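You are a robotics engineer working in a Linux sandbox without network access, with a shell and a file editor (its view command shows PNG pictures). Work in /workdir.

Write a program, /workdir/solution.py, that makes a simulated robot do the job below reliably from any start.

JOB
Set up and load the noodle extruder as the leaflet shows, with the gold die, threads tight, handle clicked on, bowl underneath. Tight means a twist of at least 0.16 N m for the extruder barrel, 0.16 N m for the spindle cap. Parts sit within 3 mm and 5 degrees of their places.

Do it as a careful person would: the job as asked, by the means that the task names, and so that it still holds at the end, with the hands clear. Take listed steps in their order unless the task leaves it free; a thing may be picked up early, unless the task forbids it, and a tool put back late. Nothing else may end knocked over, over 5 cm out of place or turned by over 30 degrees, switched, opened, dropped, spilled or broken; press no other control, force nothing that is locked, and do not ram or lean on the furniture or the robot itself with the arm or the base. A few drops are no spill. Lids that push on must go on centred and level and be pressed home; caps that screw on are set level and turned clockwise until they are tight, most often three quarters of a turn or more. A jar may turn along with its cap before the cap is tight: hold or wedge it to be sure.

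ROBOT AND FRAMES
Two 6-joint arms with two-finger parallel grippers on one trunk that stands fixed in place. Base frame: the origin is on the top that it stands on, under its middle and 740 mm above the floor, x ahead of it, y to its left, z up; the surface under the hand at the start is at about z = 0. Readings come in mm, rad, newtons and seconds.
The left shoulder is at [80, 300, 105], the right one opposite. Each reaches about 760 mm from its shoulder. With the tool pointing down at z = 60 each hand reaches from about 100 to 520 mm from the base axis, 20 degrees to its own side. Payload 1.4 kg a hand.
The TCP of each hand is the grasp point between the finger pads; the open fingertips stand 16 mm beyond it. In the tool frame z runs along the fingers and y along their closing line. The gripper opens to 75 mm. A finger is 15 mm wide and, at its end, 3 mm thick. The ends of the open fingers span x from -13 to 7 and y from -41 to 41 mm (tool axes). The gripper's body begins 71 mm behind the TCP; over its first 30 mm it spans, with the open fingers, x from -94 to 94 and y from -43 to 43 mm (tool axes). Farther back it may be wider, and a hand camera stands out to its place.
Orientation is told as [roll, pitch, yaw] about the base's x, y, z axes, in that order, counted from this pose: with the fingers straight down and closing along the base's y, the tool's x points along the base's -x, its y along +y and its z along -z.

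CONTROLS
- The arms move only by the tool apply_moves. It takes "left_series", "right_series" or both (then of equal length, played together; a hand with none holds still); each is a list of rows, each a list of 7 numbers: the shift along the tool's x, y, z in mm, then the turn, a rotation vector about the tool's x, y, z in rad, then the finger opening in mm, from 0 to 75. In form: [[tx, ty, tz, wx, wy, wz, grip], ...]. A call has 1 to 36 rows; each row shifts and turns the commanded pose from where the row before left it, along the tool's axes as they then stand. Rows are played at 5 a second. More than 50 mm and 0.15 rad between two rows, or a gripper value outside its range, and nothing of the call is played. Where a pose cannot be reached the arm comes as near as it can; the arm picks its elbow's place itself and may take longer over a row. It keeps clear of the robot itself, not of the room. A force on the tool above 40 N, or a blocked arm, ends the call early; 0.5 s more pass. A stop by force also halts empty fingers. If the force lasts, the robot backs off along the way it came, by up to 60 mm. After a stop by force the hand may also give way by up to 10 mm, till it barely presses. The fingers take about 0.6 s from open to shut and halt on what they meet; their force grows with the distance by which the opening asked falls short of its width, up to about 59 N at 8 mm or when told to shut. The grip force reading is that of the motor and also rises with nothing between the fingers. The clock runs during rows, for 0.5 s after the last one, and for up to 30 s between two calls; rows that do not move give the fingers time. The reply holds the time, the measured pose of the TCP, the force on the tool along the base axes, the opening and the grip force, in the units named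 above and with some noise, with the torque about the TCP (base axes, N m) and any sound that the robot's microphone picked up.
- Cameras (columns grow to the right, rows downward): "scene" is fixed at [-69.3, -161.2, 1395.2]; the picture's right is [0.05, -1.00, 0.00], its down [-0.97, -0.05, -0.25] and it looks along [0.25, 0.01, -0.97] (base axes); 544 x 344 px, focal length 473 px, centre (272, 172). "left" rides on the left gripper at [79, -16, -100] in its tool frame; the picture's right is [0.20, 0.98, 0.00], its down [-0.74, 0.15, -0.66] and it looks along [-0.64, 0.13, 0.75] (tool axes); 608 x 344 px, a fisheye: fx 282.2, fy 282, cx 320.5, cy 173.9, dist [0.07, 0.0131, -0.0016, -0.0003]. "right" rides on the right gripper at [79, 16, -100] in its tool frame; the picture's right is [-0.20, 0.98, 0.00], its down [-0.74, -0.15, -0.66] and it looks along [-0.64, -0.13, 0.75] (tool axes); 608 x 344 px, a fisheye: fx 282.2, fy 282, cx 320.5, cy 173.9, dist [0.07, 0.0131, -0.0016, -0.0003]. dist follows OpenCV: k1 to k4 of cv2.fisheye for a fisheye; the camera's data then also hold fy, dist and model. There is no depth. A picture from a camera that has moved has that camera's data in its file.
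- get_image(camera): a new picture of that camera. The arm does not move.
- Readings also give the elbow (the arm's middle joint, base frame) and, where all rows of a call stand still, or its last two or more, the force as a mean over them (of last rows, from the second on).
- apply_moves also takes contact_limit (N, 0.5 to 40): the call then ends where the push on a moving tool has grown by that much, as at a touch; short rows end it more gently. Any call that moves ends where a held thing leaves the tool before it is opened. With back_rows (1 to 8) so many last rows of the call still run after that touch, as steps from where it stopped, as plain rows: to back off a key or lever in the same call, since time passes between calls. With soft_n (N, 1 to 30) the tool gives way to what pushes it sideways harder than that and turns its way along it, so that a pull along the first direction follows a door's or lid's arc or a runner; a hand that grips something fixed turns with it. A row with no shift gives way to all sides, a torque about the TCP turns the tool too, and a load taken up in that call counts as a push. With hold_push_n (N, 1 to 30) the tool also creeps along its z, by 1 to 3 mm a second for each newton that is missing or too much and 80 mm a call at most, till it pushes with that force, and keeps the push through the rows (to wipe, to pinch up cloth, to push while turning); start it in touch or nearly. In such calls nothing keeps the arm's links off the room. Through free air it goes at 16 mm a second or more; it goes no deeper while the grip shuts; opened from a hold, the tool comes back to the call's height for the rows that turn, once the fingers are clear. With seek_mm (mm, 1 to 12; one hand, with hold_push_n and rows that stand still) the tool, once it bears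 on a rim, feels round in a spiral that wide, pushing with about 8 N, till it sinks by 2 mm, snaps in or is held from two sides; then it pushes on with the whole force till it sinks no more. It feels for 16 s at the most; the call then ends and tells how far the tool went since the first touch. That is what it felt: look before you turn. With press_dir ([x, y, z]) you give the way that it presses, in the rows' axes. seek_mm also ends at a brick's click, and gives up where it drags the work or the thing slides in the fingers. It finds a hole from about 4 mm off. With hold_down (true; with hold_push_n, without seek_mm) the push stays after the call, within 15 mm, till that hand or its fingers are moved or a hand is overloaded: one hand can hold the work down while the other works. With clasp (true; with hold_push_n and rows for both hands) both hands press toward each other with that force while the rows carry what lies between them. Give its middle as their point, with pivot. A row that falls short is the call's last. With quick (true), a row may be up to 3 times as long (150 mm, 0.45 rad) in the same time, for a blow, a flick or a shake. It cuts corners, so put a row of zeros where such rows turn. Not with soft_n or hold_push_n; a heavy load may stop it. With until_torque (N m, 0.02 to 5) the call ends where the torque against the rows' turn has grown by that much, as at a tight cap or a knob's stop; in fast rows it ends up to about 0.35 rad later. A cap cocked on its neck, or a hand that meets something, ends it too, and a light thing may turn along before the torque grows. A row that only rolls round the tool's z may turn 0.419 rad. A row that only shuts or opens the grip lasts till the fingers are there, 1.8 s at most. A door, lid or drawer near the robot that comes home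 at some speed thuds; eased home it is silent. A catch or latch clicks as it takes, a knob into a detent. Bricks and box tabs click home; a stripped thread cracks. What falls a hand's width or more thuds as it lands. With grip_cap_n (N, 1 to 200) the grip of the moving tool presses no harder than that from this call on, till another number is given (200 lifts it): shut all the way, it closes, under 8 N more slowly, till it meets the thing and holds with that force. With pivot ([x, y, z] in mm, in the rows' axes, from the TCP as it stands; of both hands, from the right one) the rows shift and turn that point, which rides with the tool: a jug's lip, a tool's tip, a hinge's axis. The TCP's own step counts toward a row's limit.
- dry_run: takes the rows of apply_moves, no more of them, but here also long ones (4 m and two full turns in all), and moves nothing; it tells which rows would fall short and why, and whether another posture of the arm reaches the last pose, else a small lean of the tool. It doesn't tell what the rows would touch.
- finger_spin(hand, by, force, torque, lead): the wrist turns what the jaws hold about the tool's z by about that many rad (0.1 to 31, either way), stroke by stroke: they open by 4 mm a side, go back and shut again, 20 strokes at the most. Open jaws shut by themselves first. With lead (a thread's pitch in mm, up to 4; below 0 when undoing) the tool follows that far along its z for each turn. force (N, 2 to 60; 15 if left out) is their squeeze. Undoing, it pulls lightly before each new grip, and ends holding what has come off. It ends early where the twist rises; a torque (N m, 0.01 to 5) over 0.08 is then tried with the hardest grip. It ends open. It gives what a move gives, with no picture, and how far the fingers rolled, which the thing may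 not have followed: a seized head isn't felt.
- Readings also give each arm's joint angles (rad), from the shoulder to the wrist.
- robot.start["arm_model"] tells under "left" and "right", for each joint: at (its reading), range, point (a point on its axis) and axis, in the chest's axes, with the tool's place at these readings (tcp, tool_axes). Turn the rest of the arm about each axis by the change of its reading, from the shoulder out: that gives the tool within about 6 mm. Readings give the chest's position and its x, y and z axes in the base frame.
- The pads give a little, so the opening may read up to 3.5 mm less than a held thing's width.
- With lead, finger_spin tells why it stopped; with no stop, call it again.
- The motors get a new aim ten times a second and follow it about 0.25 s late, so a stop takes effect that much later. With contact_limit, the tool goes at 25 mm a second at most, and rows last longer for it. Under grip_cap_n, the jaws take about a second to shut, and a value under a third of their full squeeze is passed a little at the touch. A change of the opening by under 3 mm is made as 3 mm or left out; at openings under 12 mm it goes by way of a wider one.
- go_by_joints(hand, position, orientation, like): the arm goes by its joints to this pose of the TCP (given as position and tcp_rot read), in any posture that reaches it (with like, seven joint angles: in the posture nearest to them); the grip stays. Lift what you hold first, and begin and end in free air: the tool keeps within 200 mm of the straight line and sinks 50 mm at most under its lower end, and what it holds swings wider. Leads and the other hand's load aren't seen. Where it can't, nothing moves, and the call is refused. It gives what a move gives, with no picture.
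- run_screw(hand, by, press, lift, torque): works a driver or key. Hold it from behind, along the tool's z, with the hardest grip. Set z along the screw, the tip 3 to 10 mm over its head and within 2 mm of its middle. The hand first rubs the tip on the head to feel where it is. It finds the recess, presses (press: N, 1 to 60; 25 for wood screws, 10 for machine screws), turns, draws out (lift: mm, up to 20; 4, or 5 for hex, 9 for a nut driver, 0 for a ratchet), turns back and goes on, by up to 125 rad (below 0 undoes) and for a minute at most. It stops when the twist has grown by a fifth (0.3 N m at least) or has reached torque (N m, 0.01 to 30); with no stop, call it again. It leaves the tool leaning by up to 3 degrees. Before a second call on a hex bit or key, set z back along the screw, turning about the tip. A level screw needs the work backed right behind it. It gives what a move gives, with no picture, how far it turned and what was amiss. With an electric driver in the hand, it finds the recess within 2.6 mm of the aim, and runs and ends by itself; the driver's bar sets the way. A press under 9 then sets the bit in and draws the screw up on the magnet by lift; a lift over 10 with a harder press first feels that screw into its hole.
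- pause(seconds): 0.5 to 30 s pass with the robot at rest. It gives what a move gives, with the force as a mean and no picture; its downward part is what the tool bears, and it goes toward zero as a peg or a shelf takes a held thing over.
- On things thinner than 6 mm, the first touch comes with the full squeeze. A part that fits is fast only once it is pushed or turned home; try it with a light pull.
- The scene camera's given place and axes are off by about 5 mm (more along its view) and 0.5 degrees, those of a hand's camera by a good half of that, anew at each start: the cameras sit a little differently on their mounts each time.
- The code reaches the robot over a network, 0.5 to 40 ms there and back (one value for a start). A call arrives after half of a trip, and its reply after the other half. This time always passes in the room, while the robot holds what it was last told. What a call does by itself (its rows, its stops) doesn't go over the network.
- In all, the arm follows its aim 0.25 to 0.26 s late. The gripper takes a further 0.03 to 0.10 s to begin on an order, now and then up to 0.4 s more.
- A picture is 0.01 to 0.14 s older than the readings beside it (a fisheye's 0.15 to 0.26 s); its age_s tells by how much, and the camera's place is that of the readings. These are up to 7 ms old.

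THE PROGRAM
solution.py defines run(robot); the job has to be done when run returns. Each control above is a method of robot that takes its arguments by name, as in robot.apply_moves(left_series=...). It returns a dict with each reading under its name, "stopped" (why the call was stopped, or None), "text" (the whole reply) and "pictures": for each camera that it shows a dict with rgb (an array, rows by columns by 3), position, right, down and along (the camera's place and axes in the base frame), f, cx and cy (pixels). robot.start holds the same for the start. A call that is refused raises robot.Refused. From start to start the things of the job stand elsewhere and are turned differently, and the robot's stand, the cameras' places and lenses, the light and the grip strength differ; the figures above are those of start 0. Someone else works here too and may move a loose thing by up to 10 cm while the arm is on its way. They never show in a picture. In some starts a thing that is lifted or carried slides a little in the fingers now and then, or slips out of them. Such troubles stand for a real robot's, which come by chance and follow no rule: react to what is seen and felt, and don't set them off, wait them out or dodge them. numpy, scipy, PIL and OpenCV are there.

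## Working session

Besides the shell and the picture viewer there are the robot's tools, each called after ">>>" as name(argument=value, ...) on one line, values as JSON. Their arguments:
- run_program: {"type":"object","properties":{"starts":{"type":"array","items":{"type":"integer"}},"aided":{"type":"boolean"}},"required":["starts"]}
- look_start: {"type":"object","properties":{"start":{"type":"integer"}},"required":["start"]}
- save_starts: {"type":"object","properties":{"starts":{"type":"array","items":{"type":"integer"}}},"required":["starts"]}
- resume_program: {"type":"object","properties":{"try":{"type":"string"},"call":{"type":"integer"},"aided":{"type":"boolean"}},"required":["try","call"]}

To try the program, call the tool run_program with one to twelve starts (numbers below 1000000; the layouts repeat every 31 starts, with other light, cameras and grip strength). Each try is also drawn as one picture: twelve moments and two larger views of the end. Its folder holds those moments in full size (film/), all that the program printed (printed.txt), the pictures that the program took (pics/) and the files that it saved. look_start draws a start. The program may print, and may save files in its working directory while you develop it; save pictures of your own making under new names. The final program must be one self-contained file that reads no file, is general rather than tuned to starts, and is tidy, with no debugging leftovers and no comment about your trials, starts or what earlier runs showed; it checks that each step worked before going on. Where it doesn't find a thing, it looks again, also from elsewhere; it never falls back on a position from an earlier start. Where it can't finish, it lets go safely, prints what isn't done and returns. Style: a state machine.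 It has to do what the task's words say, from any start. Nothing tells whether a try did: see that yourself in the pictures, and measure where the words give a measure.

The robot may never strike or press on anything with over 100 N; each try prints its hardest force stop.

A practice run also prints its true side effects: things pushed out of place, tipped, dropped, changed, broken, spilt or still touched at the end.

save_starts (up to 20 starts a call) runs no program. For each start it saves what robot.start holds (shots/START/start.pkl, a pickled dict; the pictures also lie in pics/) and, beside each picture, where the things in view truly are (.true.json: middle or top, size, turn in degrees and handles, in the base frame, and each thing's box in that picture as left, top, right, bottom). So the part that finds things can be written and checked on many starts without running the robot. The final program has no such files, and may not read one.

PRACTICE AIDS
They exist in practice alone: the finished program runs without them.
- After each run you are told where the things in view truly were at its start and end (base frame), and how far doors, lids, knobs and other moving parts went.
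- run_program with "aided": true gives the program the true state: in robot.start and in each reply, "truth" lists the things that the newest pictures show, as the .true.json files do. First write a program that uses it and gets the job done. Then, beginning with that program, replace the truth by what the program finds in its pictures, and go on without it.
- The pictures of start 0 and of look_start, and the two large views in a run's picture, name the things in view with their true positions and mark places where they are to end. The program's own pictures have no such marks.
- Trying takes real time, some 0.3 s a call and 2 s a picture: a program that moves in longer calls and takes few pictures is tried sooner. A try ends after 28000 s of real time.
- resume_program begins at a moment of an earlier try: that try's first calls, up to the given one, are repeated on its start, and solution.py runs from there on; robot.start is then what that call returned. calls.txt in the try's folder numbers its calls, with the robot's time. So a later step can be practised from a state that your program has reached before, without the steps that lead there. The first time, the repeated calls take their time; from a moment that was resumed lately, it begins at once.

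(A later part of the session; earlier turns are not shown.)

View /workdir/view/sc0.png

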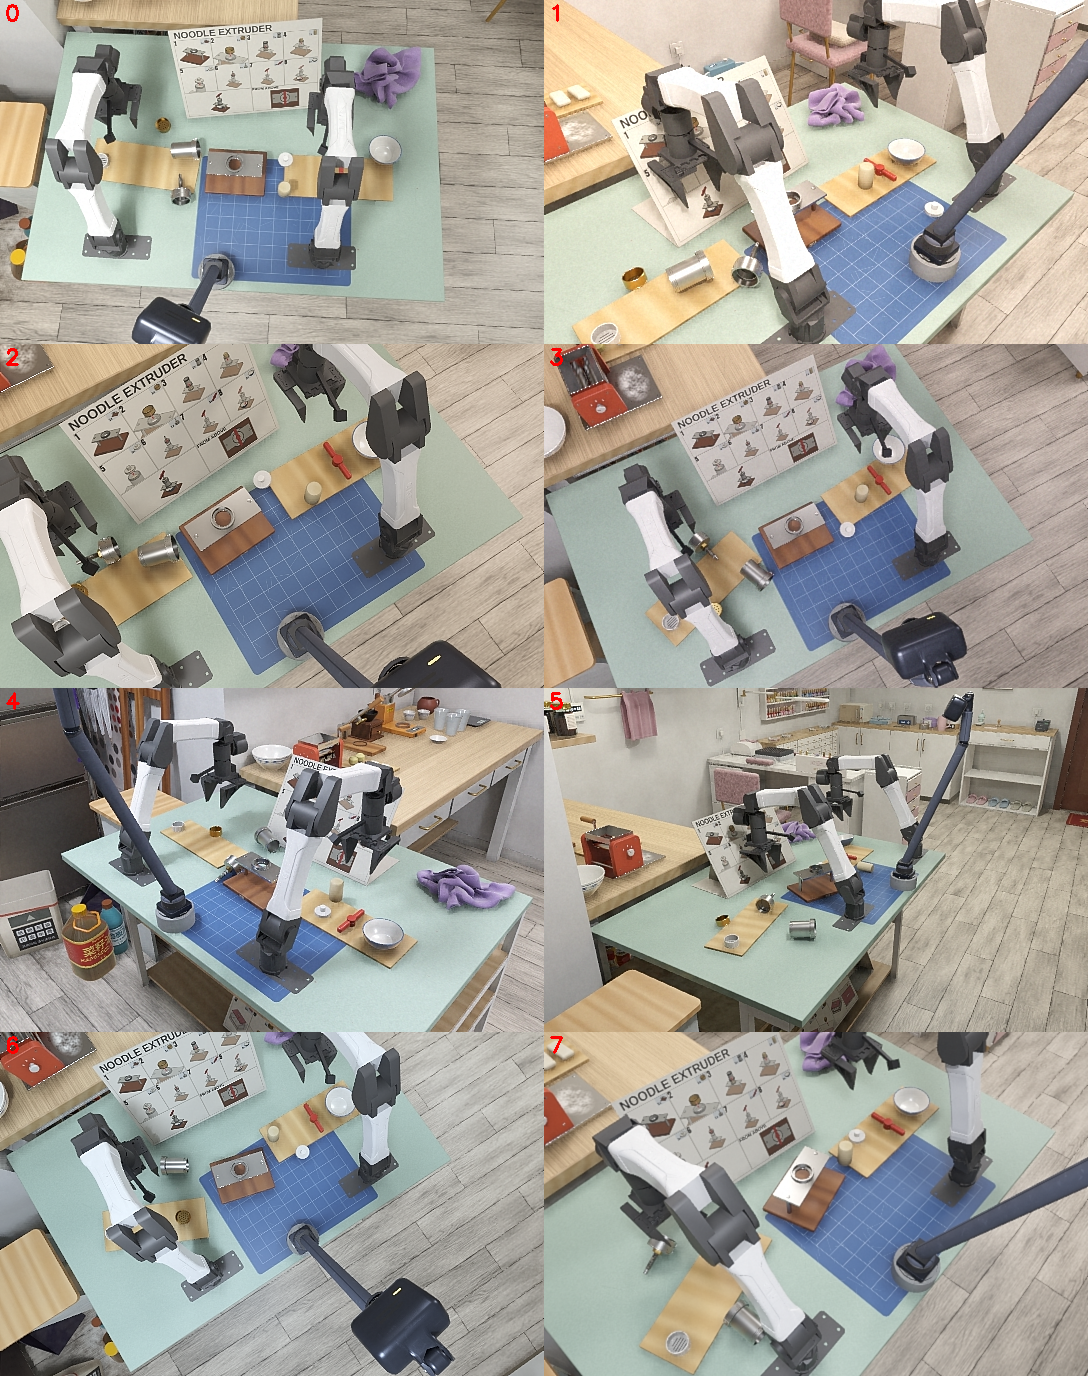

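View /workdir/view/leaf0.png

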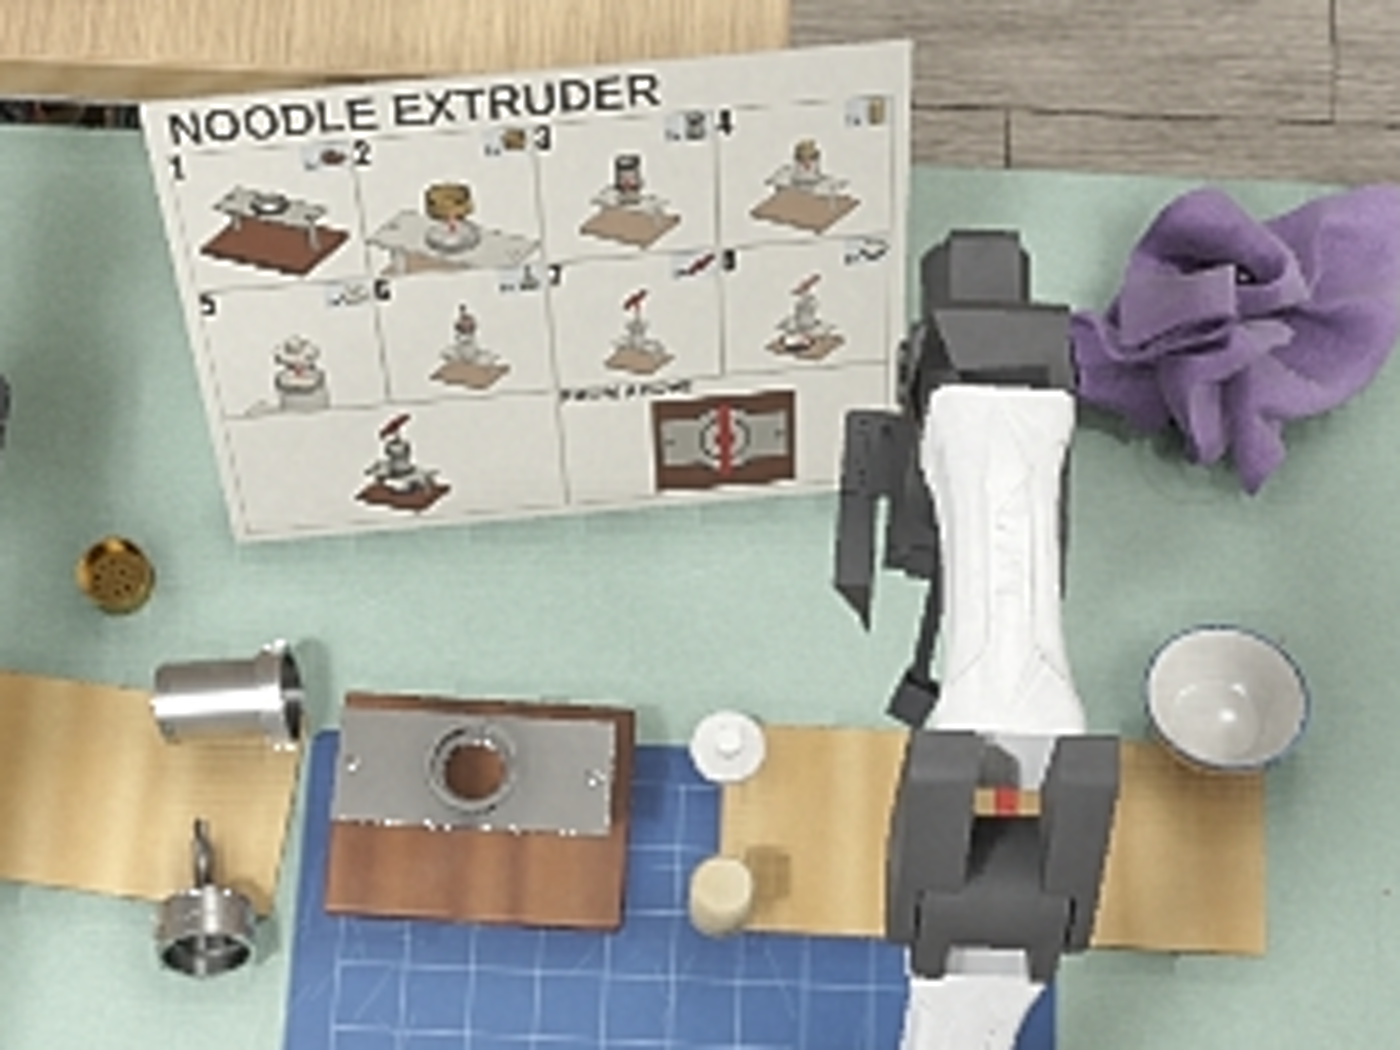

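```bash
cd /workdir; python3 -c "
import pickle, cv2, numpy as np, json
for g in range(4):
    ims=[]
    for s in range(g*8,g*8+8):
        s=min(s,30)
        d=pickle.load(open(f'shots/{s}/start.pkl','rb'))
        im=d['pictures']['scene']['rgb'][:,:,::-1].copy()
        cv2.putText(im,str(s),(5,20),0,0.7,(0,0,255),2)
        ims.append(im)
    cv2.imwrite(f'view/sc{g}.png',np.vstack([np.hstack(ims[i:i+2]) for i in range(0,8,2)]))
import collections
T=collections.defaultdict(list)
for s in range(31):
    th={}
    for c in ['scene','left','right']:
        for t in json.load(open(f'shots/{s}/pics/000_{c}.true.json'))['things']: th[t['name']]=t
    for n,t in th.items(): T[n].append((s,t))
for n,l in T.items():
    print(n, set(tuple(t.get('size',[])) for s,t in l))
    if 'towel' in n: continue
    print('  '+' | '.join('%d: %d,%d,%d y%d t%d'%(s,*t['centre'],t.get('yaw',0),t.get('tilt',0)) for s,t in l))
for s in range(31):
    d=pickle.load(open(f'shots/{s}/start.pkl','rb'));p=d['pictures']['scene'];print(s,p['position'],p['f'],p['rgb'].shape,d['left_position'],d['right_position'], d['pictures']['left']['f'],d['pictures']['left']['cx'],d['pictures']['left']['cy'])
"
```

```text
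noodle extruder stand {(180.0, 140.0, 93.0)}
  0: 300,-34,47 y-91 t0 | 1: 276,152,47 y-90 t0 | 2: 293,13,47 y-86 t0 | 3: 290,5,47 y-90 t0 | 4: 256,-61,47 y-94 t0 | 5: 262,205,47 y-115 t0 | 6: 278,48,47 y-105 t0 | 7: 319,9,47 y-75 t0 | 8: 290,105,47 y-90 t0 | 9: 258,1,47 y-89 t0 | 10: 297,209,47 y-77 t0 | 11: 207,73,47 y-97 t0 | 12: 252,29,47 y-94 t0 | 13: 294,-93,47 y-77 t0 | 14: 274,45,47 y-97 t0 | 15: 262,2,47 y-77 t0 | 16: 300,184,47 y-86 t0 | 17: 290,205,47 y-90 t0 | 18: 269,20,47 y-86 t0 | 19: 314,212,47 y-86 t0 | 20: 276,171,47 y-90 t0 | 21: 264,103,47 y-86 t0 | 22: 293,-115,47 y-85 t0 | 23: 277,206,47 y-65 t0 | 24: 315,194,47 y-77 t0 | 25: 275,71,47 y-88 t0 | 26: 325,221,47 y-78 t0 | 27: 261,108,47 y-73 t0 | 28: 324,105,47 y-95 t0 | 29: 265,207,47 y-71 t0 | 30: 225,-49,47 y-91 t0
round hole die {(45.0, 45.0, 22.0)}
  0: 439,204,11 y-8 t0 | 1: 373,482,15 y-125 t12 | 2: 336,371,19 y93 t0 | 3: 201,305,17 y-158 t19 | 4: 378,277,19 y139 t0 | 5: 403,571,16 y-71 t13 | 6: 265,277,19 y-146 t0 | 7: 360,202,19 y135 t0 | 8: 451,366,11 y-154 t0 | 9: 396,242,11 y119 t0 | 10: 372,571,18 y-31 t21 | 11: 186,388,17 y56 t19 | 12: 300,204,19 y-18 t0 | 13: 89,128,11 y-21 t0 | 14: 216,301,19 y-102 t0 | 15: 261,214,19 y177 t0 | 16: 225,480,16 y84 t14 | 17: 389,437,19 y-25 t0 | 18: 316,384,16 y49 t16 | 19: 90,532,11 y56 t0 | 20: 356,353,11 y-144 t0 | 21: 420,174,11 y0 t0 | 22: 221,261,15 y96 t12 | 23: 368,610,19 y-170 t0 | 24: 233,364,19 y-129 t0 | 25: 315,426,16 y-46 t13 | 26: 381,414,19 y-175 t0 | 27: 351,405,17 y111 t17 | 28: 382,374,19 y173 t0 | 29: 349,499,19 y-57 t0 | 30: 350,1,11 y18 t0
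buckwheat dough roll {(38.0, 38.0, 62.0)}
  0: 247,-182,39 y-46 t0 | 1: 266,-79,39 y114 t0 | 2: 255,-199,39 y100 t0 | 3: 303,-219,39 y-102 t0 | 4: 360,-256,39 y158 t0 | 5: 178,-42,19 y90 t90 | 6: 330,-106,39 y111 t0 | 7: 311,-132,39 y89 t0 | 8: 303,-130,39 y60 t0 | 9: 322,-133,39 y144 t0 | 10: 214,88,19 y-96 t90 | 11: 128,-131,19 y-92 t90 | 12: 355,-220,39 y82 t0 | 13: 355,-248,39 y9 t0 | 14: 301,-99,39 y-81 t0 | 15: 345,-197,39 y49 t0 | 16: 69,-89,31 y-142 t0 | 17: 356,-42,39 y-31 t0 | 18: 303,-207,39 y101 t0 | 19: 340,0,39 y60 t0 | 20: 306,-31,39 y-59 t0 | 21: 305,-52,39 y-116 t0 | 22: 358,-255,39 y166 t0 | 23: 195,46,19 y-89 t90 | 24: 352,7,39 y-50 t0 | 25: 91,-76,31 y-101 t0 | 26: 337,49,39 y25 t0 | 27: 353,-94,39 y58 t0 | 28: 180,-76,19 y-92 t90 | 29: 242,9,39 y-72 t0 | 30: 193,-188,39 y-45 t0
extruder piston {(44.0, 44.0, 24.0)}
  0: 346,-182,20 y-38 t0 | 1: 97,-136,12 y167 t0 | 2: 356,-120,18 y-76 t17 | 3: 230,-134,18 y-130 t20 | 4: 285,-269,20 y178 t0 | 5: 342,39,20 y93 t0 | 6: 234,-157,17 y-42 t16 | 7: 338,-215,20 y-93 t0 | 8: 240,-49,17 y-159 t15 | 9: 102,-142,12 y-116 t0 | 10: 271,-20,20 y4 t0 | 11: 293,-167,20 y97 t0 | 12: 73,-112,12 y137 t0 | 13: 267,-258,17 y-118 t16 | 14: 196,-122,20 y-173 t0 | 15: 241,-231,20 y-99 t0 | 16: 351,-45,20 y-133 t0 | 17: 116,-89,12 y-172 t0 | 18: 304,-124,18 y80 t20 | 19: 90,58,12 y-59 t0 | 20: 178,22,17 y-95 t17 | 21: 129,-164,12 y81 t0 | 22: 247,-326,16 y70 t13 | 23: 110,59,12 y156 t0 | 24: 105,-37,12 y-53 t0 | 25: 306,-159,20 y-18 t0 | 26: 228,5,18 y-173 t20 | 27: 282,-135,20 y-108 t0 | 28: 332,-41,20 y-144 t0 | 29: 339,-39,20 y-176 t0 | 30: 306,-272,20 y-41 t0
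blue noodle bowl {(100.0, 100.0, 37.0)}
  0: 382,-480,23 y95 t11 | 1: 269,-240,26 y-91 t0 | 2: 295,-397,26 y-90 t0 | 3: 389,-363,26 y-83 t0 | 4: 295,-447,26 y-90 t0 | 5: 382,-252,23 y-94 t11 | 6: 301,-344,26 y-92 t0 | 7: 295,-397,26 y-90 t0 | 8: 414,-314,24 y4 t13 | 9: 295,-397,26 y-90 t0 | 10: 311,-196,26 y-93 t0 | 11: 245,-347,26 y-90 t0 | 12: 305,-381,26 y-88 t0 | 13: 320,-491,26 y-94 t0 | 14: 245,-347,26 y-90 t0 | 15: 295,-397,26 y-90 t0 | 16: 312,-197,26 y-91 t0 | 17: 314,-198,26 y-87 t0 | 18: 245,-397,26 y-90 t0 | 19: 387,-218,23 y165 t10 | 20: 366,-255,23 y-150 t11 | 21: 414,-301,23 y29 t10 | 22: 399,-546,23 y22 t10 | 23: 383,-192,25 y2 t15 | 24: 295,-197,26 y-90 t0 | 25: 298,-332,26 y-81 t0 | 26: 385,-202,23 y-48 t10 | 27: 325,-291,26 y-90 t0 | 28: 295,-297,26 y-90 t0 | 29: 295,-197,26 y-90 t0 | 30: 329,-445,24 y-170 t12
extruder barrel {(61.0, 61.0, 78.0)}
  0: 355,121,36 y123 t95 | 1: 295,400,36 y79 t95 | 2: 320,172,36 y74 t95 | 3: 232,159,32 y-158 t87 | 4: 445,91,28 y-2 t95 | 5: 142,499,28 y-57 t95 | 6: 417,211,28 y-49 t95 | 7: 180,331,28 y-89 t95 | 8: 374,251,28 y-110 t95 | 9: 169,311,28 y-78 t95 | 10: 123,456,28 y35 t95 | 11: 313,393,36 y-79 t95 | 12: 338,373,36 y-5 t95 | 13: 385,110,33 y-30 t102 | 14: 240,205,33 y13 t90 | 15: 433,386,28 y-125 t95 | 16: 349,556,35 y79 t97 | 17: 383,52,32 y48 t87 | 18: 358,233,28 y77 t95 | 19: 381,409,33 y-26 t86 | 20: 31,470,28 y27 t95 | 21: 306,278,36 y-69 t95 | 22: 381,61,32 y28 t100 | 23: 126,442,28 y3 t95 | 24: 102,529,28 y158 t95 | 25: 340,225,28 y-91 t95 | 26: 111,473,28 y-111 t95 | 27: 149,401,28 y-38 t95 | 28: 351,297,36 y-2 t95 | 29: 267,406,35 y-93 t97 | 30: 444,375,28 y-97 t95
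spindle cap {(58.0, 58.0, 92.0)}
  0: 241,127,24 y49 t105 | 1: 237,292,37 y-74 t90 | 2: 389,294,29 y171 t90 | 3: 365,250,29 y-70 t90 | 4: 232,59,21 y-84 t111 | 5: 334,411,37 y-48 t90 | 6: 213,376,37 y167 t90 | 7: 447,361,21 y-15 t112 | 8: 165,537,24 y169 t105 | 9: 347,378,29 y-98 t90 | 10: 372,450,29 y-165 t90 | 11: 390,114,21 y120 t111 | 12: 450,266,21 y17 t112 | 13: 292,123,29 y-17 t112 | 14: 170,416,24 y-36 t105 | 15: 399,273,37 y94 t90 | 16: 382,443,37 y93 t90 | 17: 290,393,37 y-76 t90 | 18: 190,193,37 y92 t90 | 19: 483,553,21 y-62 t112 | 20: 217,392,37 y134 t90 | 21: 330,430,41 y42 t73 | 22: 349,193,37 y-70 t90 | 23: 373,380,29 y-66 t90 | 24: 331,577,37 y-30 t90 | 25: 154,415,29 y16 t90 | 26: 384,516,37 y55 t90 | 27: 278,339,37 y19 t90 | 28: 205,408,21 y-164 t111 | 29: 203,499,24 y-19 t105 | 30: 275,166,37 y36 t90
spindle handle {(24.0, 110.0, 22.0)}
  0: 300,-351,19 y-90 t0 | 1: 276,-144,19 y-91 t0 | 2: 300,-301,19 y-90 t0 | 3: 321,-293,19 y-83 t0 | 4: 300,-351,19 y-90 t0 | 5: 300,-101,19 y-90 t0 | 6: 309,-248,19 y-92 t0 | 7: 300,-301,19 y-90 t0 | 8: 329,-209,19 y-86 t0 | 9: 300,-301,19 y-90 t0 | 10: 322,-101,19 y-93 t0 | 11: 250,-251,19 y-90 t0 | 12: 307,-285,19 y-88 t0 | 13: 333,-396,19 y-94 t0 | 14: 250,-251,19 y-90 t0 | 15: 300,-301,19 y-90 t0 | 16: 320,-101,19 y-91 t0 | 17: 314,-102,19 y-87 t0 | 18: 250,-301,19 y-90 t0 | 19: 300,-101,19 y-90 t0 | 20: 270,-134,19 y-84 t0 | 21: 336,-201,19 y-94 t0 | 22: 324,-400,19 y-94 t0 | 23: 313,-102,19 y-92 t0 | 24: 300,-101,19 y-90 t0 | 25: 288,-237,19 y-81 t0 | 26: 300,-101,19 y-90 t0 | 27: 330,-195,19 y-90 t0 | 28: 300,-201,19 y-90 t0 | 29: 300,-101,19 y-90 t0 | 30: 250,-351,19 y-90 t0
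extruder parts board {(330.0, 130.0, 8.0)}
  0: 309,247,4 y-95 t0 | 1: 289,452,4 y-90 t0 | 2: 296,301,4 y-88 t0 | 3: 278,300,4 y-71 t0 | 4: 314,273,4 y-93 t0 | 5: 327,530,4 y-81 t0 | 6: 296,365,4 y-115 t0 | 7: 303,330,4 y-73 t0 | 8: 280,430,4 y-85 t0 | 9: 281,319,4 y-74 t0 | 10: 300,542,4 y-94 t0 | 11: 256,370,4 y-97 t0 | 12: 334,326,4 y-92 t0 | 13: 327,210,4 y-96 t0 | 14: 243,360,4 y-102 t0 | 15: 328,315,4 y-92 t0 | 16: 303,504,4 y-88 t0 | 17: 330,539,4 y-80 t0 | 18: 241,316,4 y-89 t0 | 19: 321,529,4 y-94 t0 | 20: 242,476,4 y-93 t0 | 21: 274,436,4 y-84 t0 | 22: 300,207,4 y-97 t0 | 23: 296,530,4 y-101 t0 | 24: 275,529,4 y-84 t0 | 25: 233,354,4 y-91 t0 | 26: 308,515,4 y-85 t0 | 27: 273,411,4 y-78 t0 | 28: 332,433,4 y-97 t0 | 29: 294,531,4 y-79 t0 | 30: 274,261,4 y-88 t0
slotted die {(45.0, 45.0, 22.0)}
  0: 311,376,19 y-95 t0 | 1: 280,580,19 y-90 t0 | 2: 281,429,19 y-88 t0 | 3: 227,418,19 y-71 t0 | 4: 310,402,19 y-93 t0 | 5: 297,654,19 y-81 t0 | 6: 341,485,19 y-115 t0 | 7: 255,449,19 y-73 t0 | 8: 259,557,19 y-85 t0 | 9: 236,439,19 y-74 t0 | 10: 298,671,19 y-94 t0 | 11: 262,498,19 y-97 t0 | 12: 328,455,19 y-92 t0 | 13: 330,338,19 y-96 t0 | 14: 260,487,19 y-102 t0 | 15: 322,443,19 y-92 t0 | 16: 288,632,19 y-88 t0 | 17: 298,663,19 y-80 t0 | 18: 230,444,19 y-89 t0 | 19: 320,657,19 y-94 t0 | 20: 238,605,19 y-93 t0 | 21: 252,562,19 y-84 t0 | 22: 305,335,19 y-97 t0 | 23: 311,657,19 y-101 t0 | 24: 252,655,19 y-84 t0 | 25: 224,482,19 y-91 t0 | 26: 286,641,19 y-85 t0 | 27: 237,534,19 y-78 t0 | 28: 337,561,19 y-97 t0 | 29: 261,655,19 y-79 t0 | 30: 259,389,19 y-88 t0
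dough board {(330.0, 130.0, 8.0)}
  0: 300,-345,4 y-90 t0 | 1: 276,-138,4 y-91 t0 | 2: 300,-295,4 y-90 t0 | 3: 320,-287,4 y-83 t0 | 4: 300,-345,4 y-90 t0 | 5: 300,-95,4 y-90 t0 | 6: 309,-242,4 y-92 t0 | 7: 300,-295,4 y-90 t0 | 8: 329,-203,4 y-86 t0 | 9: 300,-295,4 y-90 t0 | 10: 322,-95,4 y-93 t0 | 11: 250,-245,4 y-90 t0 | 12: 306,-279,4 y-88 t0 | 13: 333,-390,4 y-94 t0 | 14: 250,-245,4 y-90 t0 | 15: 300,-295,4 y-90 t0 | 16: 320,-95,4 y-91 t0 | 17: 314,-96,4 y-87 t0 | 18: 250,-295,4 y-90 t0 | 19: 300,-95,4 y-90 t0 | 20: 269,-128,4 y-84 t0 | 21: 337,-195,4 y-94 t0 | 22: 324,-394,4 y-94 t0 | 23: 313,-96,4 y-92 t0 | 24: 300,-95,4 y-90 t0 | 25: 287,-231,4 y-81 t0 | 26: 300,-95,4 y-90 t0 | 27: 329,-189,4 y-90 t0 | 28: 300,-195,4 y-90 t0 | 29: 300,-95,4 y-90 t0 | 30: 250,-345,4 y-90 t0
noodle extruder leaflet {(420.0, 193.0, 265.0)}
  0: 593,-61,133 y-82 t0 | 1: 514,172,133 y-84 t0 | 2: 530,-16,133 y-84 t0 | 3: 584,-34,133 y-88 t0 | 4: 573,-67,133 y-90 t0 | 5: 584,213,133 y-94 t0 | 6: 596,22,133 y-96 t0 | 7: 559,35,133 y-97 t0 | 8: 561,99,133 y-85 t0 | 9: 562,32,133 y-85 t0 | 10: 589,229,133 y-91 t0 | 11: 515,35,133 y-103 t0 | 12: 583,-29,133 y-101 t0 | 13: 585,-91,133 y-91 t0 | 14: 542,45,133 y-78 t0 | 15: 562,-14,133 y-86 t0 | 16: 570,229,133 y-89 t0 | 17: 549,196,133 y-89 t0 | 18: 528,-3,133 y-85 t0 | 19: 546,180,133 y-88 t0 | 20: 548,178,133 y-91 t0 | 21: 595,138,133 y-101 t0 | 22: 545,-123,133 y-91 t0 | 23: 564,200,133 y-86 t0 | 24: 539,215,133 y-94 t0 | 25: 539,71,133 y-93 t0 | 26: 562,230,133 y-86 t0 | 27: 542,93,133 y-91 t0 | 28: 581,106,133 y-93 t0 | 29: 597,182,133 y-97 t0 | 30: 529,-39,133 y-91 t0
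purple towel {()}
noodle press thickness dial {()}
  14: 798,390,150 y0 t0 | 25: 798,390,150 y0 t0
0 [ -69.3 -161.2 1395.2] 472.6 (344, 544, 3) [397.2, 296.5, 116.4] [396.3, -296.8, 121.7] 282.2 320.5 173.9
1 [-321.4  627.7  751.3] 472.6 (344, 544, 3) [396.6, 296.5, 116.7] [397.0, -296.0, 121.9] 282.2 320.5 173.9
2 [ -17.9   92.  1072.2] 470.6 (344, 544, 3) [398.6, 297.1, 123.6] [396.5, -296.8, 121.8] 282.2 320.5 173.9
3 [ -91.7  145.3 1333.1] 472.6 (344, 544, 3) [396.5, 296.9, 116.8] [396.2, -296.8, 121.7] 282.2 320.5 173.9
4 [-534.7 -868.2  806.1] 472.6 (344, 544, 3) [397.4, 296.4, 123.2] [397.5, -296.4, 127.7] 282.2 320.5 173.9
5 [-517.4 1561.5  808. ] 472.6 (344, 544, 3) [397.5, 296.5, 109.3] [398.3, -296.4, 127.9] 282.2 320.5 173.9
6 [  46.9   77.7 1088.1] 338.9 (344, 544, 3) [396.9, 296.4, 116.9] [397.0, -296.9, 121.7] 282.2 320.5 173.9
7 [-115.1  456.   923.6] 445.0 (344, 544, 3) [398.2, 296.6, 111.1] [399.0, -297.0, 127.8] 282.2 320.5 173.9
8 [ -89.8  122.6 1100.9] 447.5 (344, 544, 3) [397.4, 296.5, 113.5] [398.6, -296.5, 121.0] 282.2 320.5 173.9
9 [-136.   386.4  935.8] 443.6 (344, 544, 3) [397.4, 296.9, 116.9] [396.6, -296.6, 121.8] 282.2 320.5 173.9
10 [-142.2  131.2 1429.8] 472.6 (344, 544, 3) [396.4, 297.0, 116.5] [396.8, -296.7, 121.6] 282.2 320.5 173.9
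11 [  38.1  309.5 1045.4] 391.1 (344, 544, 3) [398.4, 296.4, 128.1] [393.6, -296.3, 126.4] 282.2 320.5 173.9
12 [  43.8  216.4 1044.5] 472.6 (344, 544, 3) [397.0, 296.6, 116.5] [396.9, -296.8, 121.7] 282.2 320.5 173.9
13 [  48.2 -143.4 1065.7] 472.6 (344, 544, 3) [396.6, 296.8, 116.5] [397.2, -296.7, 122.1] 282.2 320.5 173.9
14 [-852.1 1245.7  658.7] 472.6 (344, 544, 3) [396.6, 296.8, 117.2] [397.9, -297.0, 121.7] 282.2 320.5 173.9
15 [-374.7  597.5 1168.8] 472.6 (344, 544, 3) [397.5, 296.6, 124.0] [393.3, -296.7, 125.1] 282.2 320.5 173.9
16 [-271.9  178.9 1453.4] 472.6 (344, 544, 3) [398.7, 296.5, 116.0] [396.9, -296.5, 122.2] 282.2 320.5 173.9
17 [-167.8 -372.7  842.6] 457.3 (344, 544, 3) [396.9, 296.5, 119.7] [393.4, -296.2, 125.1] 282.2 320.5 173.9
18 [-151.   -96.9 1059.5] 472.6 (344, 544, 3) [395.2, 296.7, 117.2] [397.0, -296.3, 122.0] 282.2 320.5 173.9
19 [-494.2 1158.3 1352.6] 472.6 (344, 544, 3) [396.2, 297.1, 117.0] [396.7, -296.6, 121.9] 282.2 320.5 173.9
20 [-480.4 -736.7  852.8] 472.6 (344, 544, 3) [396.6, 296.4, 116.9] [396.5, -297.1, 122.2] 282.2 320.5 173.9
21 [-213.1  983.  1478. ] 472.6 (344, 544, 3) [397.0, 296.3, 117.2] [396.9, -296.4, 122.2] 282.2 320.5 173.9
22 [  27.4  -21.3 1082.2] 389.5 (344, 544, 3) [396.2, 296.4, 121.1] [395.0, -296.9, 126.4] 282.2 320.5 173.9
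23 [  10.2  -94.6 1093.4] 446.5 (344, 544, 3) [396.5, 296.7, 117.3] [396.3, -296.8, 122.8] 282.2 320.5 173.9
24 [ -60.   225.  1082.8] 455.0 (344, 544, 3) [397.1, 296.9, 118.3] [392.5, -296.8, 124.1] 282.2 320.5 173.9
25 [-125.7  257.3 1435.5] 453.6 (344, 544, 3) [397.8, 296.6, 116.3] [397.2, -296.6, 121.9] 282.2 320.5 173.9
26 [-497.4 -862.  1313.3] 472.6 (344, 544, 3) [395.4, 296.8, 123.0] [396.6, -296.4, 127.2] 282.2 320.5 173.9
27 [  26.8   16.2 1057.6] 472.6 (344, 544, 3) [395.5, 296.9, 120.2] [397.0, -296.5, 124.8] 282.2 320.5 173.9
28 [-203.2 -859.2  939.2] 472.6 (344, 544, 3) [397.1, 296.6, 109.1] [397.9, -296.6, 125.7] 282.2 320.5 173.9
29 [-473.1 -483.8  470.9] 429.6 (344, 544, 3) [396.6, 296.9, 116.2] [396.8, -297.0, 122.0] 282.2 320.5 173.9
30 [-103.  -281.  1108.7] 472.6 (344, 544, 3) [396.7, 296.8, 116.6] [396.5, -296.4, 121.4] 282.2 320.5 173.9
```

View /workdir/view/sc1.png

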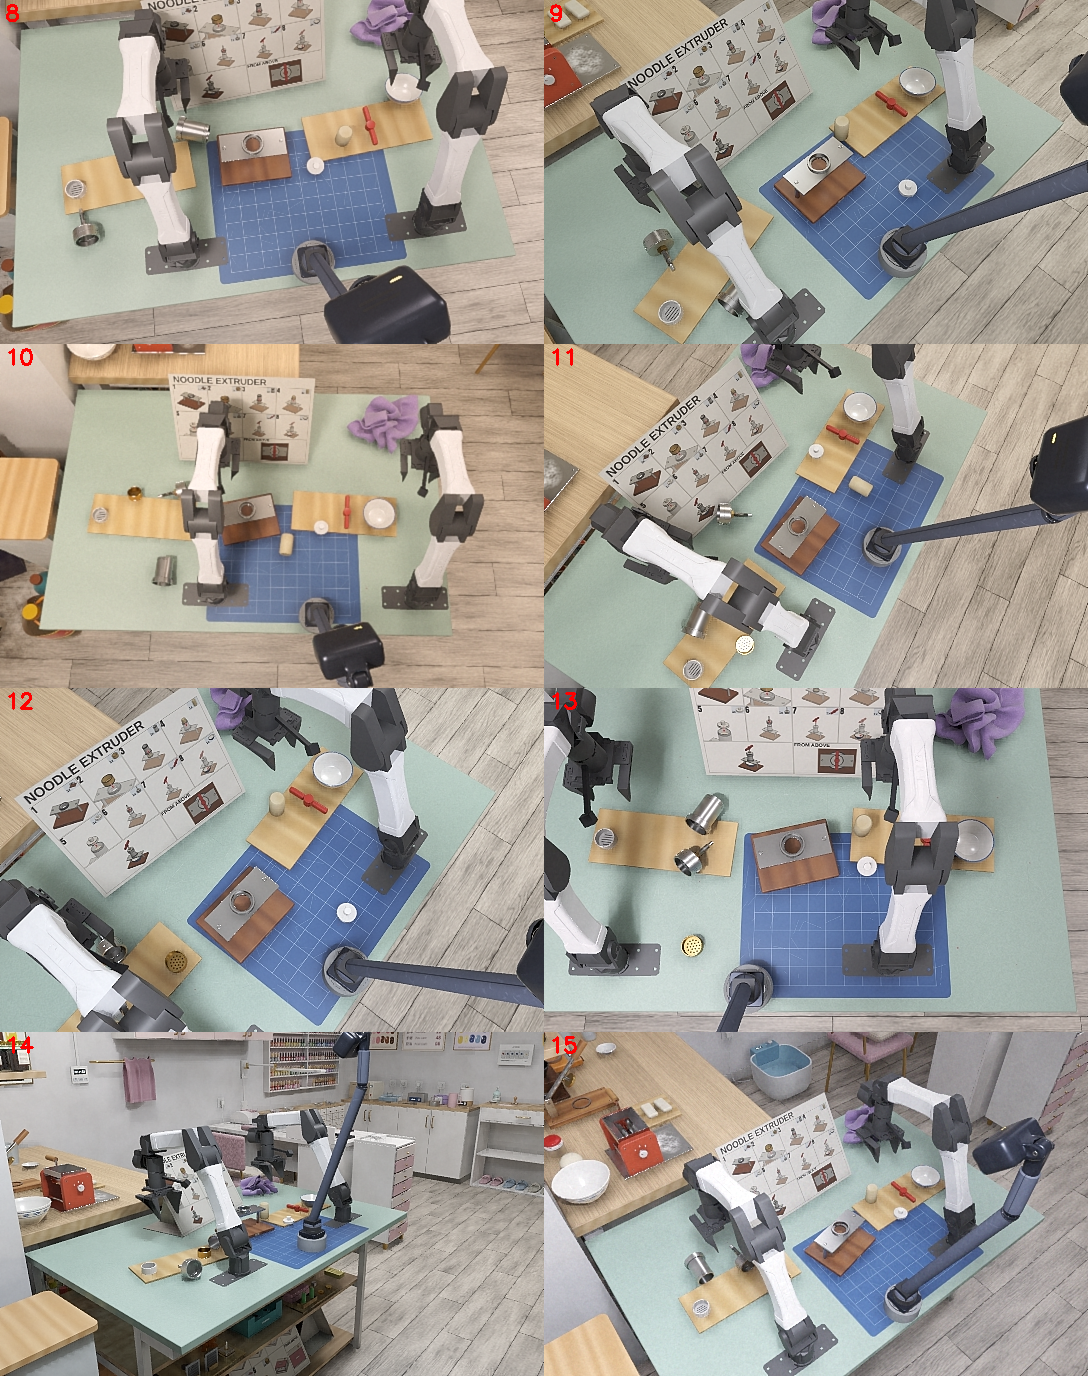

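```bash
mkdir -p /workdir/dev; cd /workdir; cat > dev/kin.py <<'EOF'
import numpy as np
from scipy.spatial.transform import Rotation as Ro
np.set_printoptions(precision=3,suppress=True,linewidth=200)
SIDE={'left':1.0,'right':-1.0}
DOWN=np.diag([-1.,1.,-1.])
def rx(a): c,s=np.cos(a),np.sin(a); return np.array([[1,0,0],[0,c,-s],[0,s,c]])
def ry(a): c,s=np.cos(a),np.sin(a); return np.array([[c,0,s],[0,1,0],[-s,0,c]])
def rz(a): c,s=np.cos(a),np.sin(a); return np.array([[c,-s,0],[s,c,0],[0,0,1]])
def rv(v): return Ro.from_rotvec(v).as_matrix()
def lg(R): return Ro.from_matrix(R).as_rotvec()
def T(R,p):
    M=np.eye(4);M[:3,:3]=R;M[:3,3]=p;return M
def inv(M): return T(M[:3,:3].T,-M[:3,:3].T@M[:3,3])
def rpy(r,p,y): return rz(y)@ry(p)@rx(r)@DOWN
LO=np.array([-2.58,-1.536,0.035,-1.536,-1.536,-2.059]);HI=np.array([2.58,2.059,3.054,1.536,1.536,2.059])
def canon(h,q):
    s=SIDE[h];return np.array([-s*q[0],q[1],q[3],q[4],s*(q[5]-np.pi/2),s*q[6]])
def raw(h,a):
    s=SIDE[h];return [-s*a[0],a[1],0.,a[2],a[3],s*a[4]+np.pi/2,s*a[5]]
def fk(h,a,full=False):
    R=rz(a[0]);p0=np.array([60,300*SIDE[h],105.])+R@[20,0,0]
    R=R@ry(a[1]);p1=p0+R@[0,0,264.]
    R=R@ry(a[2]-np.pi/2);p2=p1+R@[245,0,60.]
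    R=R@ry(a[3]-np.pi/2);p3=p2+R@[0,0,-74.]
    R=R@rx(a[4])@rz(a[5])@DOWN;p=p3+R@[44,0,166.3]
    return (T(R,p),[p0,p1,p2,p3]) if full else T(R,p)
def ik(h,M):
    R,p=M[:3,:3],M[:3,3]
    w=p-R@[44,0,166.3]-[60,300*SIDE[h],105.]
    a1=np.arctan2(w[1],w[0]);Rl=rz(-a1)@R@DOWN;u=Rl[:,2]
    a5=-np.arcsin(np.clip(u[1],-1,1));pit=np.arctan2(u[0],u[2])
    B=(ry(pit)@rx(a5)).T@Rl;a6=np.arctan2(B[1,0],B[0,0])
    r=np.hypot(w[0],w[1])-20+74*np.sin(pit);z=w[2]+74*np.cos(pit)
    L=np.hypot(245,60);c=(r*r+z*z-264**2-L*L)/(2*264*L)
    if abs(c)>1: return None
    e=np.arccos(c);a2=np.arctan2(r,z)-np.arctan2(L*np.sin(e),264+L*c);a3=e+np.arctan2(60,245)
    return np.array([a1,a2,a3,pit+np.pi-a2-a3,a5,a6])
def margin(h,M):
    a=ik(h,M)
    if a is None: return -1
    return min((a-LO).min(),(HI-a).min(),a[2]-0.5)
def reading(r,h): return T(rpy(*r[h+'_tcp_rot']),r[h+'_position'])
def camT(p): return T(np.array([p['right'],p['down'],p['along']]).T,p['position'])
EOF
python3 -c "
import sys;sys.path.insert(0,'dev')
from kin import *
import pickle
for s in [0,1,5,7]:
  d=pickle.load(open(f'shots/{s}/start.pkl','rb'))
  for h in SIDE:
    a=canon(h,d[h+'_joint angles']);M=reading(d,h)
    print(a,ik(h,M),(inv(fk(h,a))@M)[:3,3],lg((inv(fk(h,a))@M)[:3,:3]))
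    print((inv(M)@camT(d['pictures'][h]))[:3].round(4).tolist())
# max tilt needed
for z in [100,130,150,170,200,240]:
  out=[]
  for r in [200,250,300,350,400,450]:
    best=None
    for t in range(0,90):
      if margin('left',T(ry(-np.radians(t))@DOWN,[60+r,300,z]))>0.0: best=t;break
    out.append(best)
  print(z,out)
"

```

```text
[-0.007  0.44   1.323  1.393 -0.005  0.007] [-0.007  0.441  1.321  1.393 -0.005  0.007] [-0.273 -0.036 -0.092] [ 0. -0.  0.]
[[0.2006, -0.7378, -0.6445, 79.0077], [0.9797, 0.1509, 0.1321, -16.6998], [-0.0002, -0.6579, 0.7531, -99.9215]]
[ 0.007  0.452  1.286  1.431  0.004 -0.003] [ 0.007  0.453  1.286  1.431  0.004 -0.004] [-0.012  0.082  0.175] [-0.     0.001  0.001]
[[-0.2044, -0.7377, -0.6435, 77.8981], [0.9788, -0.1547, -0.1336, 16.4273], [-0.0009, -0.6571, 0.7538, -100.4937]]
[-0.007  0.438  1.323  1.395 -0.005  0.007] [-0.007  0.439  1.323  1.395 -0.005  0.007] [-0.182 -0.038  0.337] [ 0.     0.001 -0.   ]
[[0.2024, -0.7391, -0.6424, 78.8107], [0.9793, 0.1522, 0.1335, -15.6005], [-0.0009, -0.6562, 0.7546, -100.0524]]
[ 0.007  0.45   1.288  1.426  0.007 -0.005] [ 0.008  0.451  1.287  1.427  0.007 -0.006] [ 0.01   0.291 -0.039] [-0.     0.001  0.   ]
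[[-0.2032, -0.7393, -0.642, 79.5023], [0.9791, -0.1535, -0.1332, 15.7575], [-0.0, -0.6556, 0.7551, -100.3903]]
[-0.007  0.44   1.353  1.361 -0.005  0.007] [-0.007  0.438  1.353  1.361 -0.005  0.007] [ 0.162 -0.034 -0.644] [ 0.    -0.001  0.   ]
[[0.2032, -0.7383, -0.6431, 78.3074], [0.9792, 0.152, 0.1349, -15.501], [-0.0019, -0.6571, 0.7537, -100.1684]]
[ 0.007  0.433  1.283  1.424  0.005 -0.007] [ 0.007  0.435  1.282  1.425  0.005 -0.007] [-0.055  0.125  0.289] [-0.     0.002  0.   ]
[[-0.2029, -0.7373, -0.6444, 79.9], [0.9792, -0.1544, -0.1317, 16.0028], [-0.0024, -0.6577, 0.7533, -100.5212]]
[-0.007  0.44   1.342  1.37  -0.005  0.007] [-0.007  0.44   1.343  1.369 -0.005  0.007] [-0.134  0.073  0.233] [ 0. -0.  0.]
[[0.2028, -0.7393, -0.6422, 79.4051], [0.9792, 0.1525, 0.1336, -16.4004], [-0.0009, -0.656, 0.7549, -100.0302]]
[ 0.007  0.456  1.255  1.447  0.004 -0.007] [ 0.006  0.456  1.254  1.449  0.003 -0.006] [ 0.288 -0.314 -0.141] [0.001 0.002 0.   ]
[[-0.2036, -0.7374, -0.6441, 78.6217], [0.979, -0.1546, -0.1326, 15.8014], [-0.0019, -0.6575, 0.7534, -100.4542]]
100 [0, 0, 0, 0, 0, 6]
130 [0, 0, 0, 0, 3, 11]
150 [0, 0, 0, 1, 7, 13]
170 [0, 0, 1, 5, 10, 17]
200 [7, 6, 7, 11, 15, 21]
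240 [18, 16, 16, 18, 22, 29]
```

```bash
cd /workdir; cat > dev/mot.py <<'EOF'
from kin import *
import pickle, os
def rows_for(poses,start,grip):
    out=[];M=start
    for P in poses:
        D=inv(M)@P;out.append([*map(float,D[:3,3]),*map(float,lg(D[:3,:3])),float(grip)]);M=P
    return out
def line(A,B,step=40,ang=0.13):
    w=lg(A[:3,:3].T@B[:3,:3]);n=int(max(1,np.ceil(np.linalg.norm(B[:3,3]-A[:3,3])/step),np.ceil(np.linalg.norm(w)/ang)))
    return [T(A[:3,:3]@rv(w*k/n),A[:3,3]+(B[:3,3]-A[:3,3])*k/n) for k in range(1,n+1)]
def jline(h,A,B,step=45,ang=0.14):
    a,b=ik(h,A),ik(h,B)
    for n in range(1,200):
        P=[A]+[fk(h,a+(b-a)*k/n) for k in range(1,n+1)]
        if all(np.linalg.norm(p[:3,3]-q[:3,3])<step and np.linalg.norm(lg(p[:3,:3].T@q[:3,:3]))<ang for p,q in zip(P,P[1:])): return P[1:]
class Bot:
    def __init__(s,robot):
        s.r=robot;s.last=robot.start;s.cmd={h:reading(robot.start,h) for h in SIDE};s.grip={h:75. for h in SIDE};s.log=[]
    def note(s,tag,r,h=None):
        s.last=r
        s.log.append((tag,{k:v for k,v in r.items()},{h:s.cmd[h].copy() for h in SIDE}))
        if h:
            M=reading(r,h);print(tag,h,'t%.1f'%r['time'],'err',M[:3,3]-s.cmd[h][:3,3],np.degrees(lg(M[:3,:3]@s.cmd[h][:3,:3].T)),'dq',np.degrees(canon(h,r[h+'_joint angles'])-ik(h,s.cmd[h])).round(1),'F',r[h+'_force'],'Tq',r[h+'_torque'],'w',r[h+'_grip_width'],r[h+'_grip_force'],r['stopped'],list(r.get('pictures',{})))
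    def play(s,h,poses,grip=None,tag='mv',**kw):
        if grip is not None: s.grip[h]=grip
        for i in range(0,len(poses),36):
            r=s.r.apply_moves(**{h+'_series':rows_for(poses[i:i+36],s.cmd[h],s.grip[h])},**kw)
            s.cmd[h]=poses[i:i+36][-1];s.note(tag,r,h)
            if r['stopped']: print(r['text']);break
        return r
    def goj(s,h,M,**kw): return s.play(h,jline(h,s.cmd[h],M)+[M],**kw)
    def gol(s,h,M,step=40,**kw): return s.play(h,line(s.cmd[h],M,step)+[M],**kw)
    def sync(s,h,M):
        r=s.r.go_by_joints(hand=h,position=list(map(float,M[:3,3])),orientation=list(map(float,Ro.from_matrix(M[:3,:3]@DOWN).as_euler('xyz'))))
        s.cmd[h]=M;s.note('sync',r,h);return r
    def pic(s,h):
        r=s.r.get_image(camera=h);s.note('pic',r);return r
    def save(s): pickle.dump((s.r.start,s.log),open('log.pkl','wb'))
EOF
cat > solution.py <<'EOF'
import sys,os,time
sys.path.insert(0,'/workdir/dev')
from mot import *
def run(robot):
    print(os.getcwd(),[m for m in dir(robot) if not m.startswith('__')])
    b=Bot(robot)
    t=time.time()
    r=b.play('left',[b.cmd['left']]*2);print(r['text'],list(r),time.time()-t)
    b.play('left',[b.cmd['left']]*2)
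    b.sync('left',T(rpy(0,-0.3,0),[380,280,170]))
    b.play('left',[b.cmd['left']]*2)
    b.play('left',[b.cmd['left']]*2)
    b.sync('right',T(rpy(0,-0.3,0),[380,-280,170]))
    t=time.time();r=b.pic('left');print(r['text'],list(r),time.time()-t)
    # leaflet
    for (h,x,y,z,p,yw) in [('left',430,110,230,-0.5,-0.3),('left',440,30,200,-0.6,-0.3),('left',430,30,130,-0.5,-0.3),('left',400,280,200,-0.4,0),('right',440,-130,230,-0.5,0.3),('right',440,-130,170,-0.5,0.3),('right',420,-130,110,-0.4,0.3)]:
        M=T(rpy(0,p,yw),[x,y,z]);print(margin(h,M))
        b.goj(h,M);b.pic(h)
    b.save()
EOF
```

```text
(no output)
```

>>> run_program(starts=[0], aided=true)

```text
start 0: the program ran to its end; ended at 16 s after 21 calls; force stops 0; side effects: none; picture: runs/004_start0/film.png
truly, at the start (base frame, mm): noodle extruder stand middle [300.0, -34.0, 47.0], turned -91.0 degrees; round hole die middle [439.0, 204.0, 11.0], turned -8.0 degrees; buckwheat dough roll middle [247.0, -182.0, 39.0], turned -46.0 degrees; extruder piston middle [346.0, -182.0, 20.0], turned -38.0 degrees; blue noodle bowl middle [382.0, -480.0, 23.0], turned 95.0 degrees; extruder barrel middle [355.0, 121.0, 36.0], turned 123.0 degrees; spindle cap middle [241.0, 127.0, 24.0], turned 49.0 degrees; spindle handle middle [300.0, -351.0, 19.0], turned -90.0 degrees; extruder parts board middle [309.0, 247.0, 4.0], turned -95.0 degrees; slotted die middle [311.0, 376.0, 19.0], turned -95.0 degrees; dough board middle [300.0, -345.0, 4.0], turned -90.0 degrees; noodle extruder leaflet middle [593.0, -61.0, 133.0], turned -82.0 degrees; purple towel middle [641.0, -490.0, 23.0], its own corners [[645.0, -409.0, 3.0], [530.0, -507.0, 9.0], [741.0, -549.0, 3.0], [609.0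, -416.0, 48.0]], 27% lying open
truly, at the end (base frame, mm): noodle extruder stand middle [300.0, -34.0, 47.0], turned -91.0 degrees; round hole die middle [439.0, 204.0, 11.0], turned -8.0 degrees; buckwheat dough roll middle [247.0, -182.0, 39.0], turned -46.0 degrees; extruder piston middle [346.0, -182.0, 20.0], turned -38.0 degrees; blue noodle bowl middle [382.0, -480.0, 23.0], turned 95.0 degrees; extruder barrel middle [355.0, 121.0, 36.0], turned 123.0 degrees; spindle cap middle [241.0, 127.0, 24.0], turned 49.0 degrees; spindle handle middle [300.0, -351.0, 19.0], turned -90.0 degrees; noodle extruder leaflet middle [593.0, -61.0, 133.0], turned -82.0 degrees; extruder parts board middle [309.0, 247.0, 4.0], turned -95.0 degrees; slotted die middle [311.0, 376.0, 19.0], turned -95.0 degrees; dough board middle [300.0, -345.0, 4.0], turned -90.0 degrees; purple towel middle [641.0, -490.0, 23.0], its own corners [[645.0, -409.0, 3.0], [530.0, -507.0, 9.0], [741.0, -549.0, 3.0], [609.0, -416.0, 48.0]], 27% lying open
ime', 'left_position', 'left_tcp_rot', 'left_force', 'left_mean force', 'left_torque', 'left_grip_width', 'left_grip_force', 'left_joint angles', 'left_elbow', 'right_position', 'right_tcp_rot', 'right_force', 'right_mean force', 'right_torque', 'right_grip_width', 'right_grip_force', 'right_joint angles', 'right_elbow', "left joints allow a turn about the tool's z of", 'chest position', 'chest axes', 'truth', 'pictures'] 0.6818411350250244
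mv left t1.9 err [ 0.1 -0.3  0. ] [-0.    -0.115 -0.115] dq [-0.  -0.   0.1 -0.   0.   0. ] F [0.7, -0.5, -0.3] Tq [0.03, 0.0, -0.01] w 75.0 0.1 None []
sync left t2.8 err [0.7 0.3 2.5] [ 0.     0.115 -0.057] dq [ 0.   0.4 -1.1  0.7 -0.1 -0.2] F [2.5, 0.1, 2.6] Tq [-0.05, 0.05, -0.01] w 75.0 0.0 None []
mv left t3.8 err [-0.7  0.5 -0.6] [-0.109  0.458 -0.148] dq [ 0.2  0.3 -0.2  0.3 -0.2 -0.2] F [2.3, 0.1, 1.3] Tq [-0.01, 0.03, -0.01] w 75.0 0.1 None []
mv left t4.7 err [-0.7  0.5 -0.6] [-0.109  0.458 -0.148] dq [ 0.2  0.3 -0.2  0.3 -0.2 -0.2] F [0.8, -0.5, 1.6] Tq [-0.01, 0.06, -0.03] w 75.0 0.0 None []
sync right t5.7 err [ 2.1 -0.5  2.4] [ 0.383 -0.114  0.348] dq [-0.3  0.4 -1.   0.4  0.5  0.4] F [-1.1, -2.1, -0.3] Tq [0.02, -0.04, 0.09] w 75.0 0.1 None []
taken ['stopped', 'text', 'taken', 'truth', 'pictures'] 1.0242435932159424
0.2441517694003319
mv left t7.5 err [-2.4  0.1 -2. ] [-0.113 -0.025 -0.17 ] dq [-0.1 -1.   1.9 -1.  -0.1 -0.1] F [5.4, -3.1, 4.6] Tq [0.02, 0.08, -0.01] w 75.0 0.1 None []
0.448368684643508
mv left t8.7 err [-1.8  1.3  4.4] [-0.26  -0.039 -0.277] dq [ 0.1 -0.4 -0.2  0.5 -0.3 -0.3] F [5.1, -5.2, 5.5] Tq [0.01, 0.11, -0.03] w 75.0 0.1 None []
0.5985530958549534
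mv left t9.9 err [ 0.4 -0.4  4.2] [-0.006 -0.358 -0.174] dq [-0.  -0.1 -0.6  0.4  0.2 -0.2] F [-1.6, 1.8, 0.8] Tq [0.09, 0.03, -0.01] w 75.0 0.1 None []
0.3204746473294222
mv left t12.0 err [ 1.3  1.2 -1.7] [ 0.105 -0.172  0.045] dq [ 0.1 -0.   0.5 -0.7  0.1 -0.1] F [2.8, -0.7, 1.4] Tq [0.02, -0.02, 0.06] w 75.0 0.1 None []
0.24958480628404023
mv right t13.6 err [-1.7  2.3  0.2] [ 0.195 -0.119  0.197] dq [ 0.4 -0.4  0.5 -0.4  0.2 -0.1] F [-6.2, -4.5, -5.8] Tq [0.01, -0.02, 0.03] w 75.0 0.0 None []
0.5301148212365709
mv right t14.8 err [ 0.5  0.5 -2. ] [-0.006  0.358  0.169] dq [-0.   0.4 -0.2  0.1  0.2  0. ] F [2.8, 2.1, 2.1] Tq [-0.01, 0.06, -0.01] w 75.0 0.0 None []
0.6408338070954231
mv right t15.9 err [-1.4 -3.   0.2] [-0.202 -0.062 -0.204] dq [-0.3 -0.6  0.7 -0.1 -0.   0.3] F [1.7, 0.5, 1.2] Tq [0.0, 0.05, 0.02] w 75.0 0.1 None []
```

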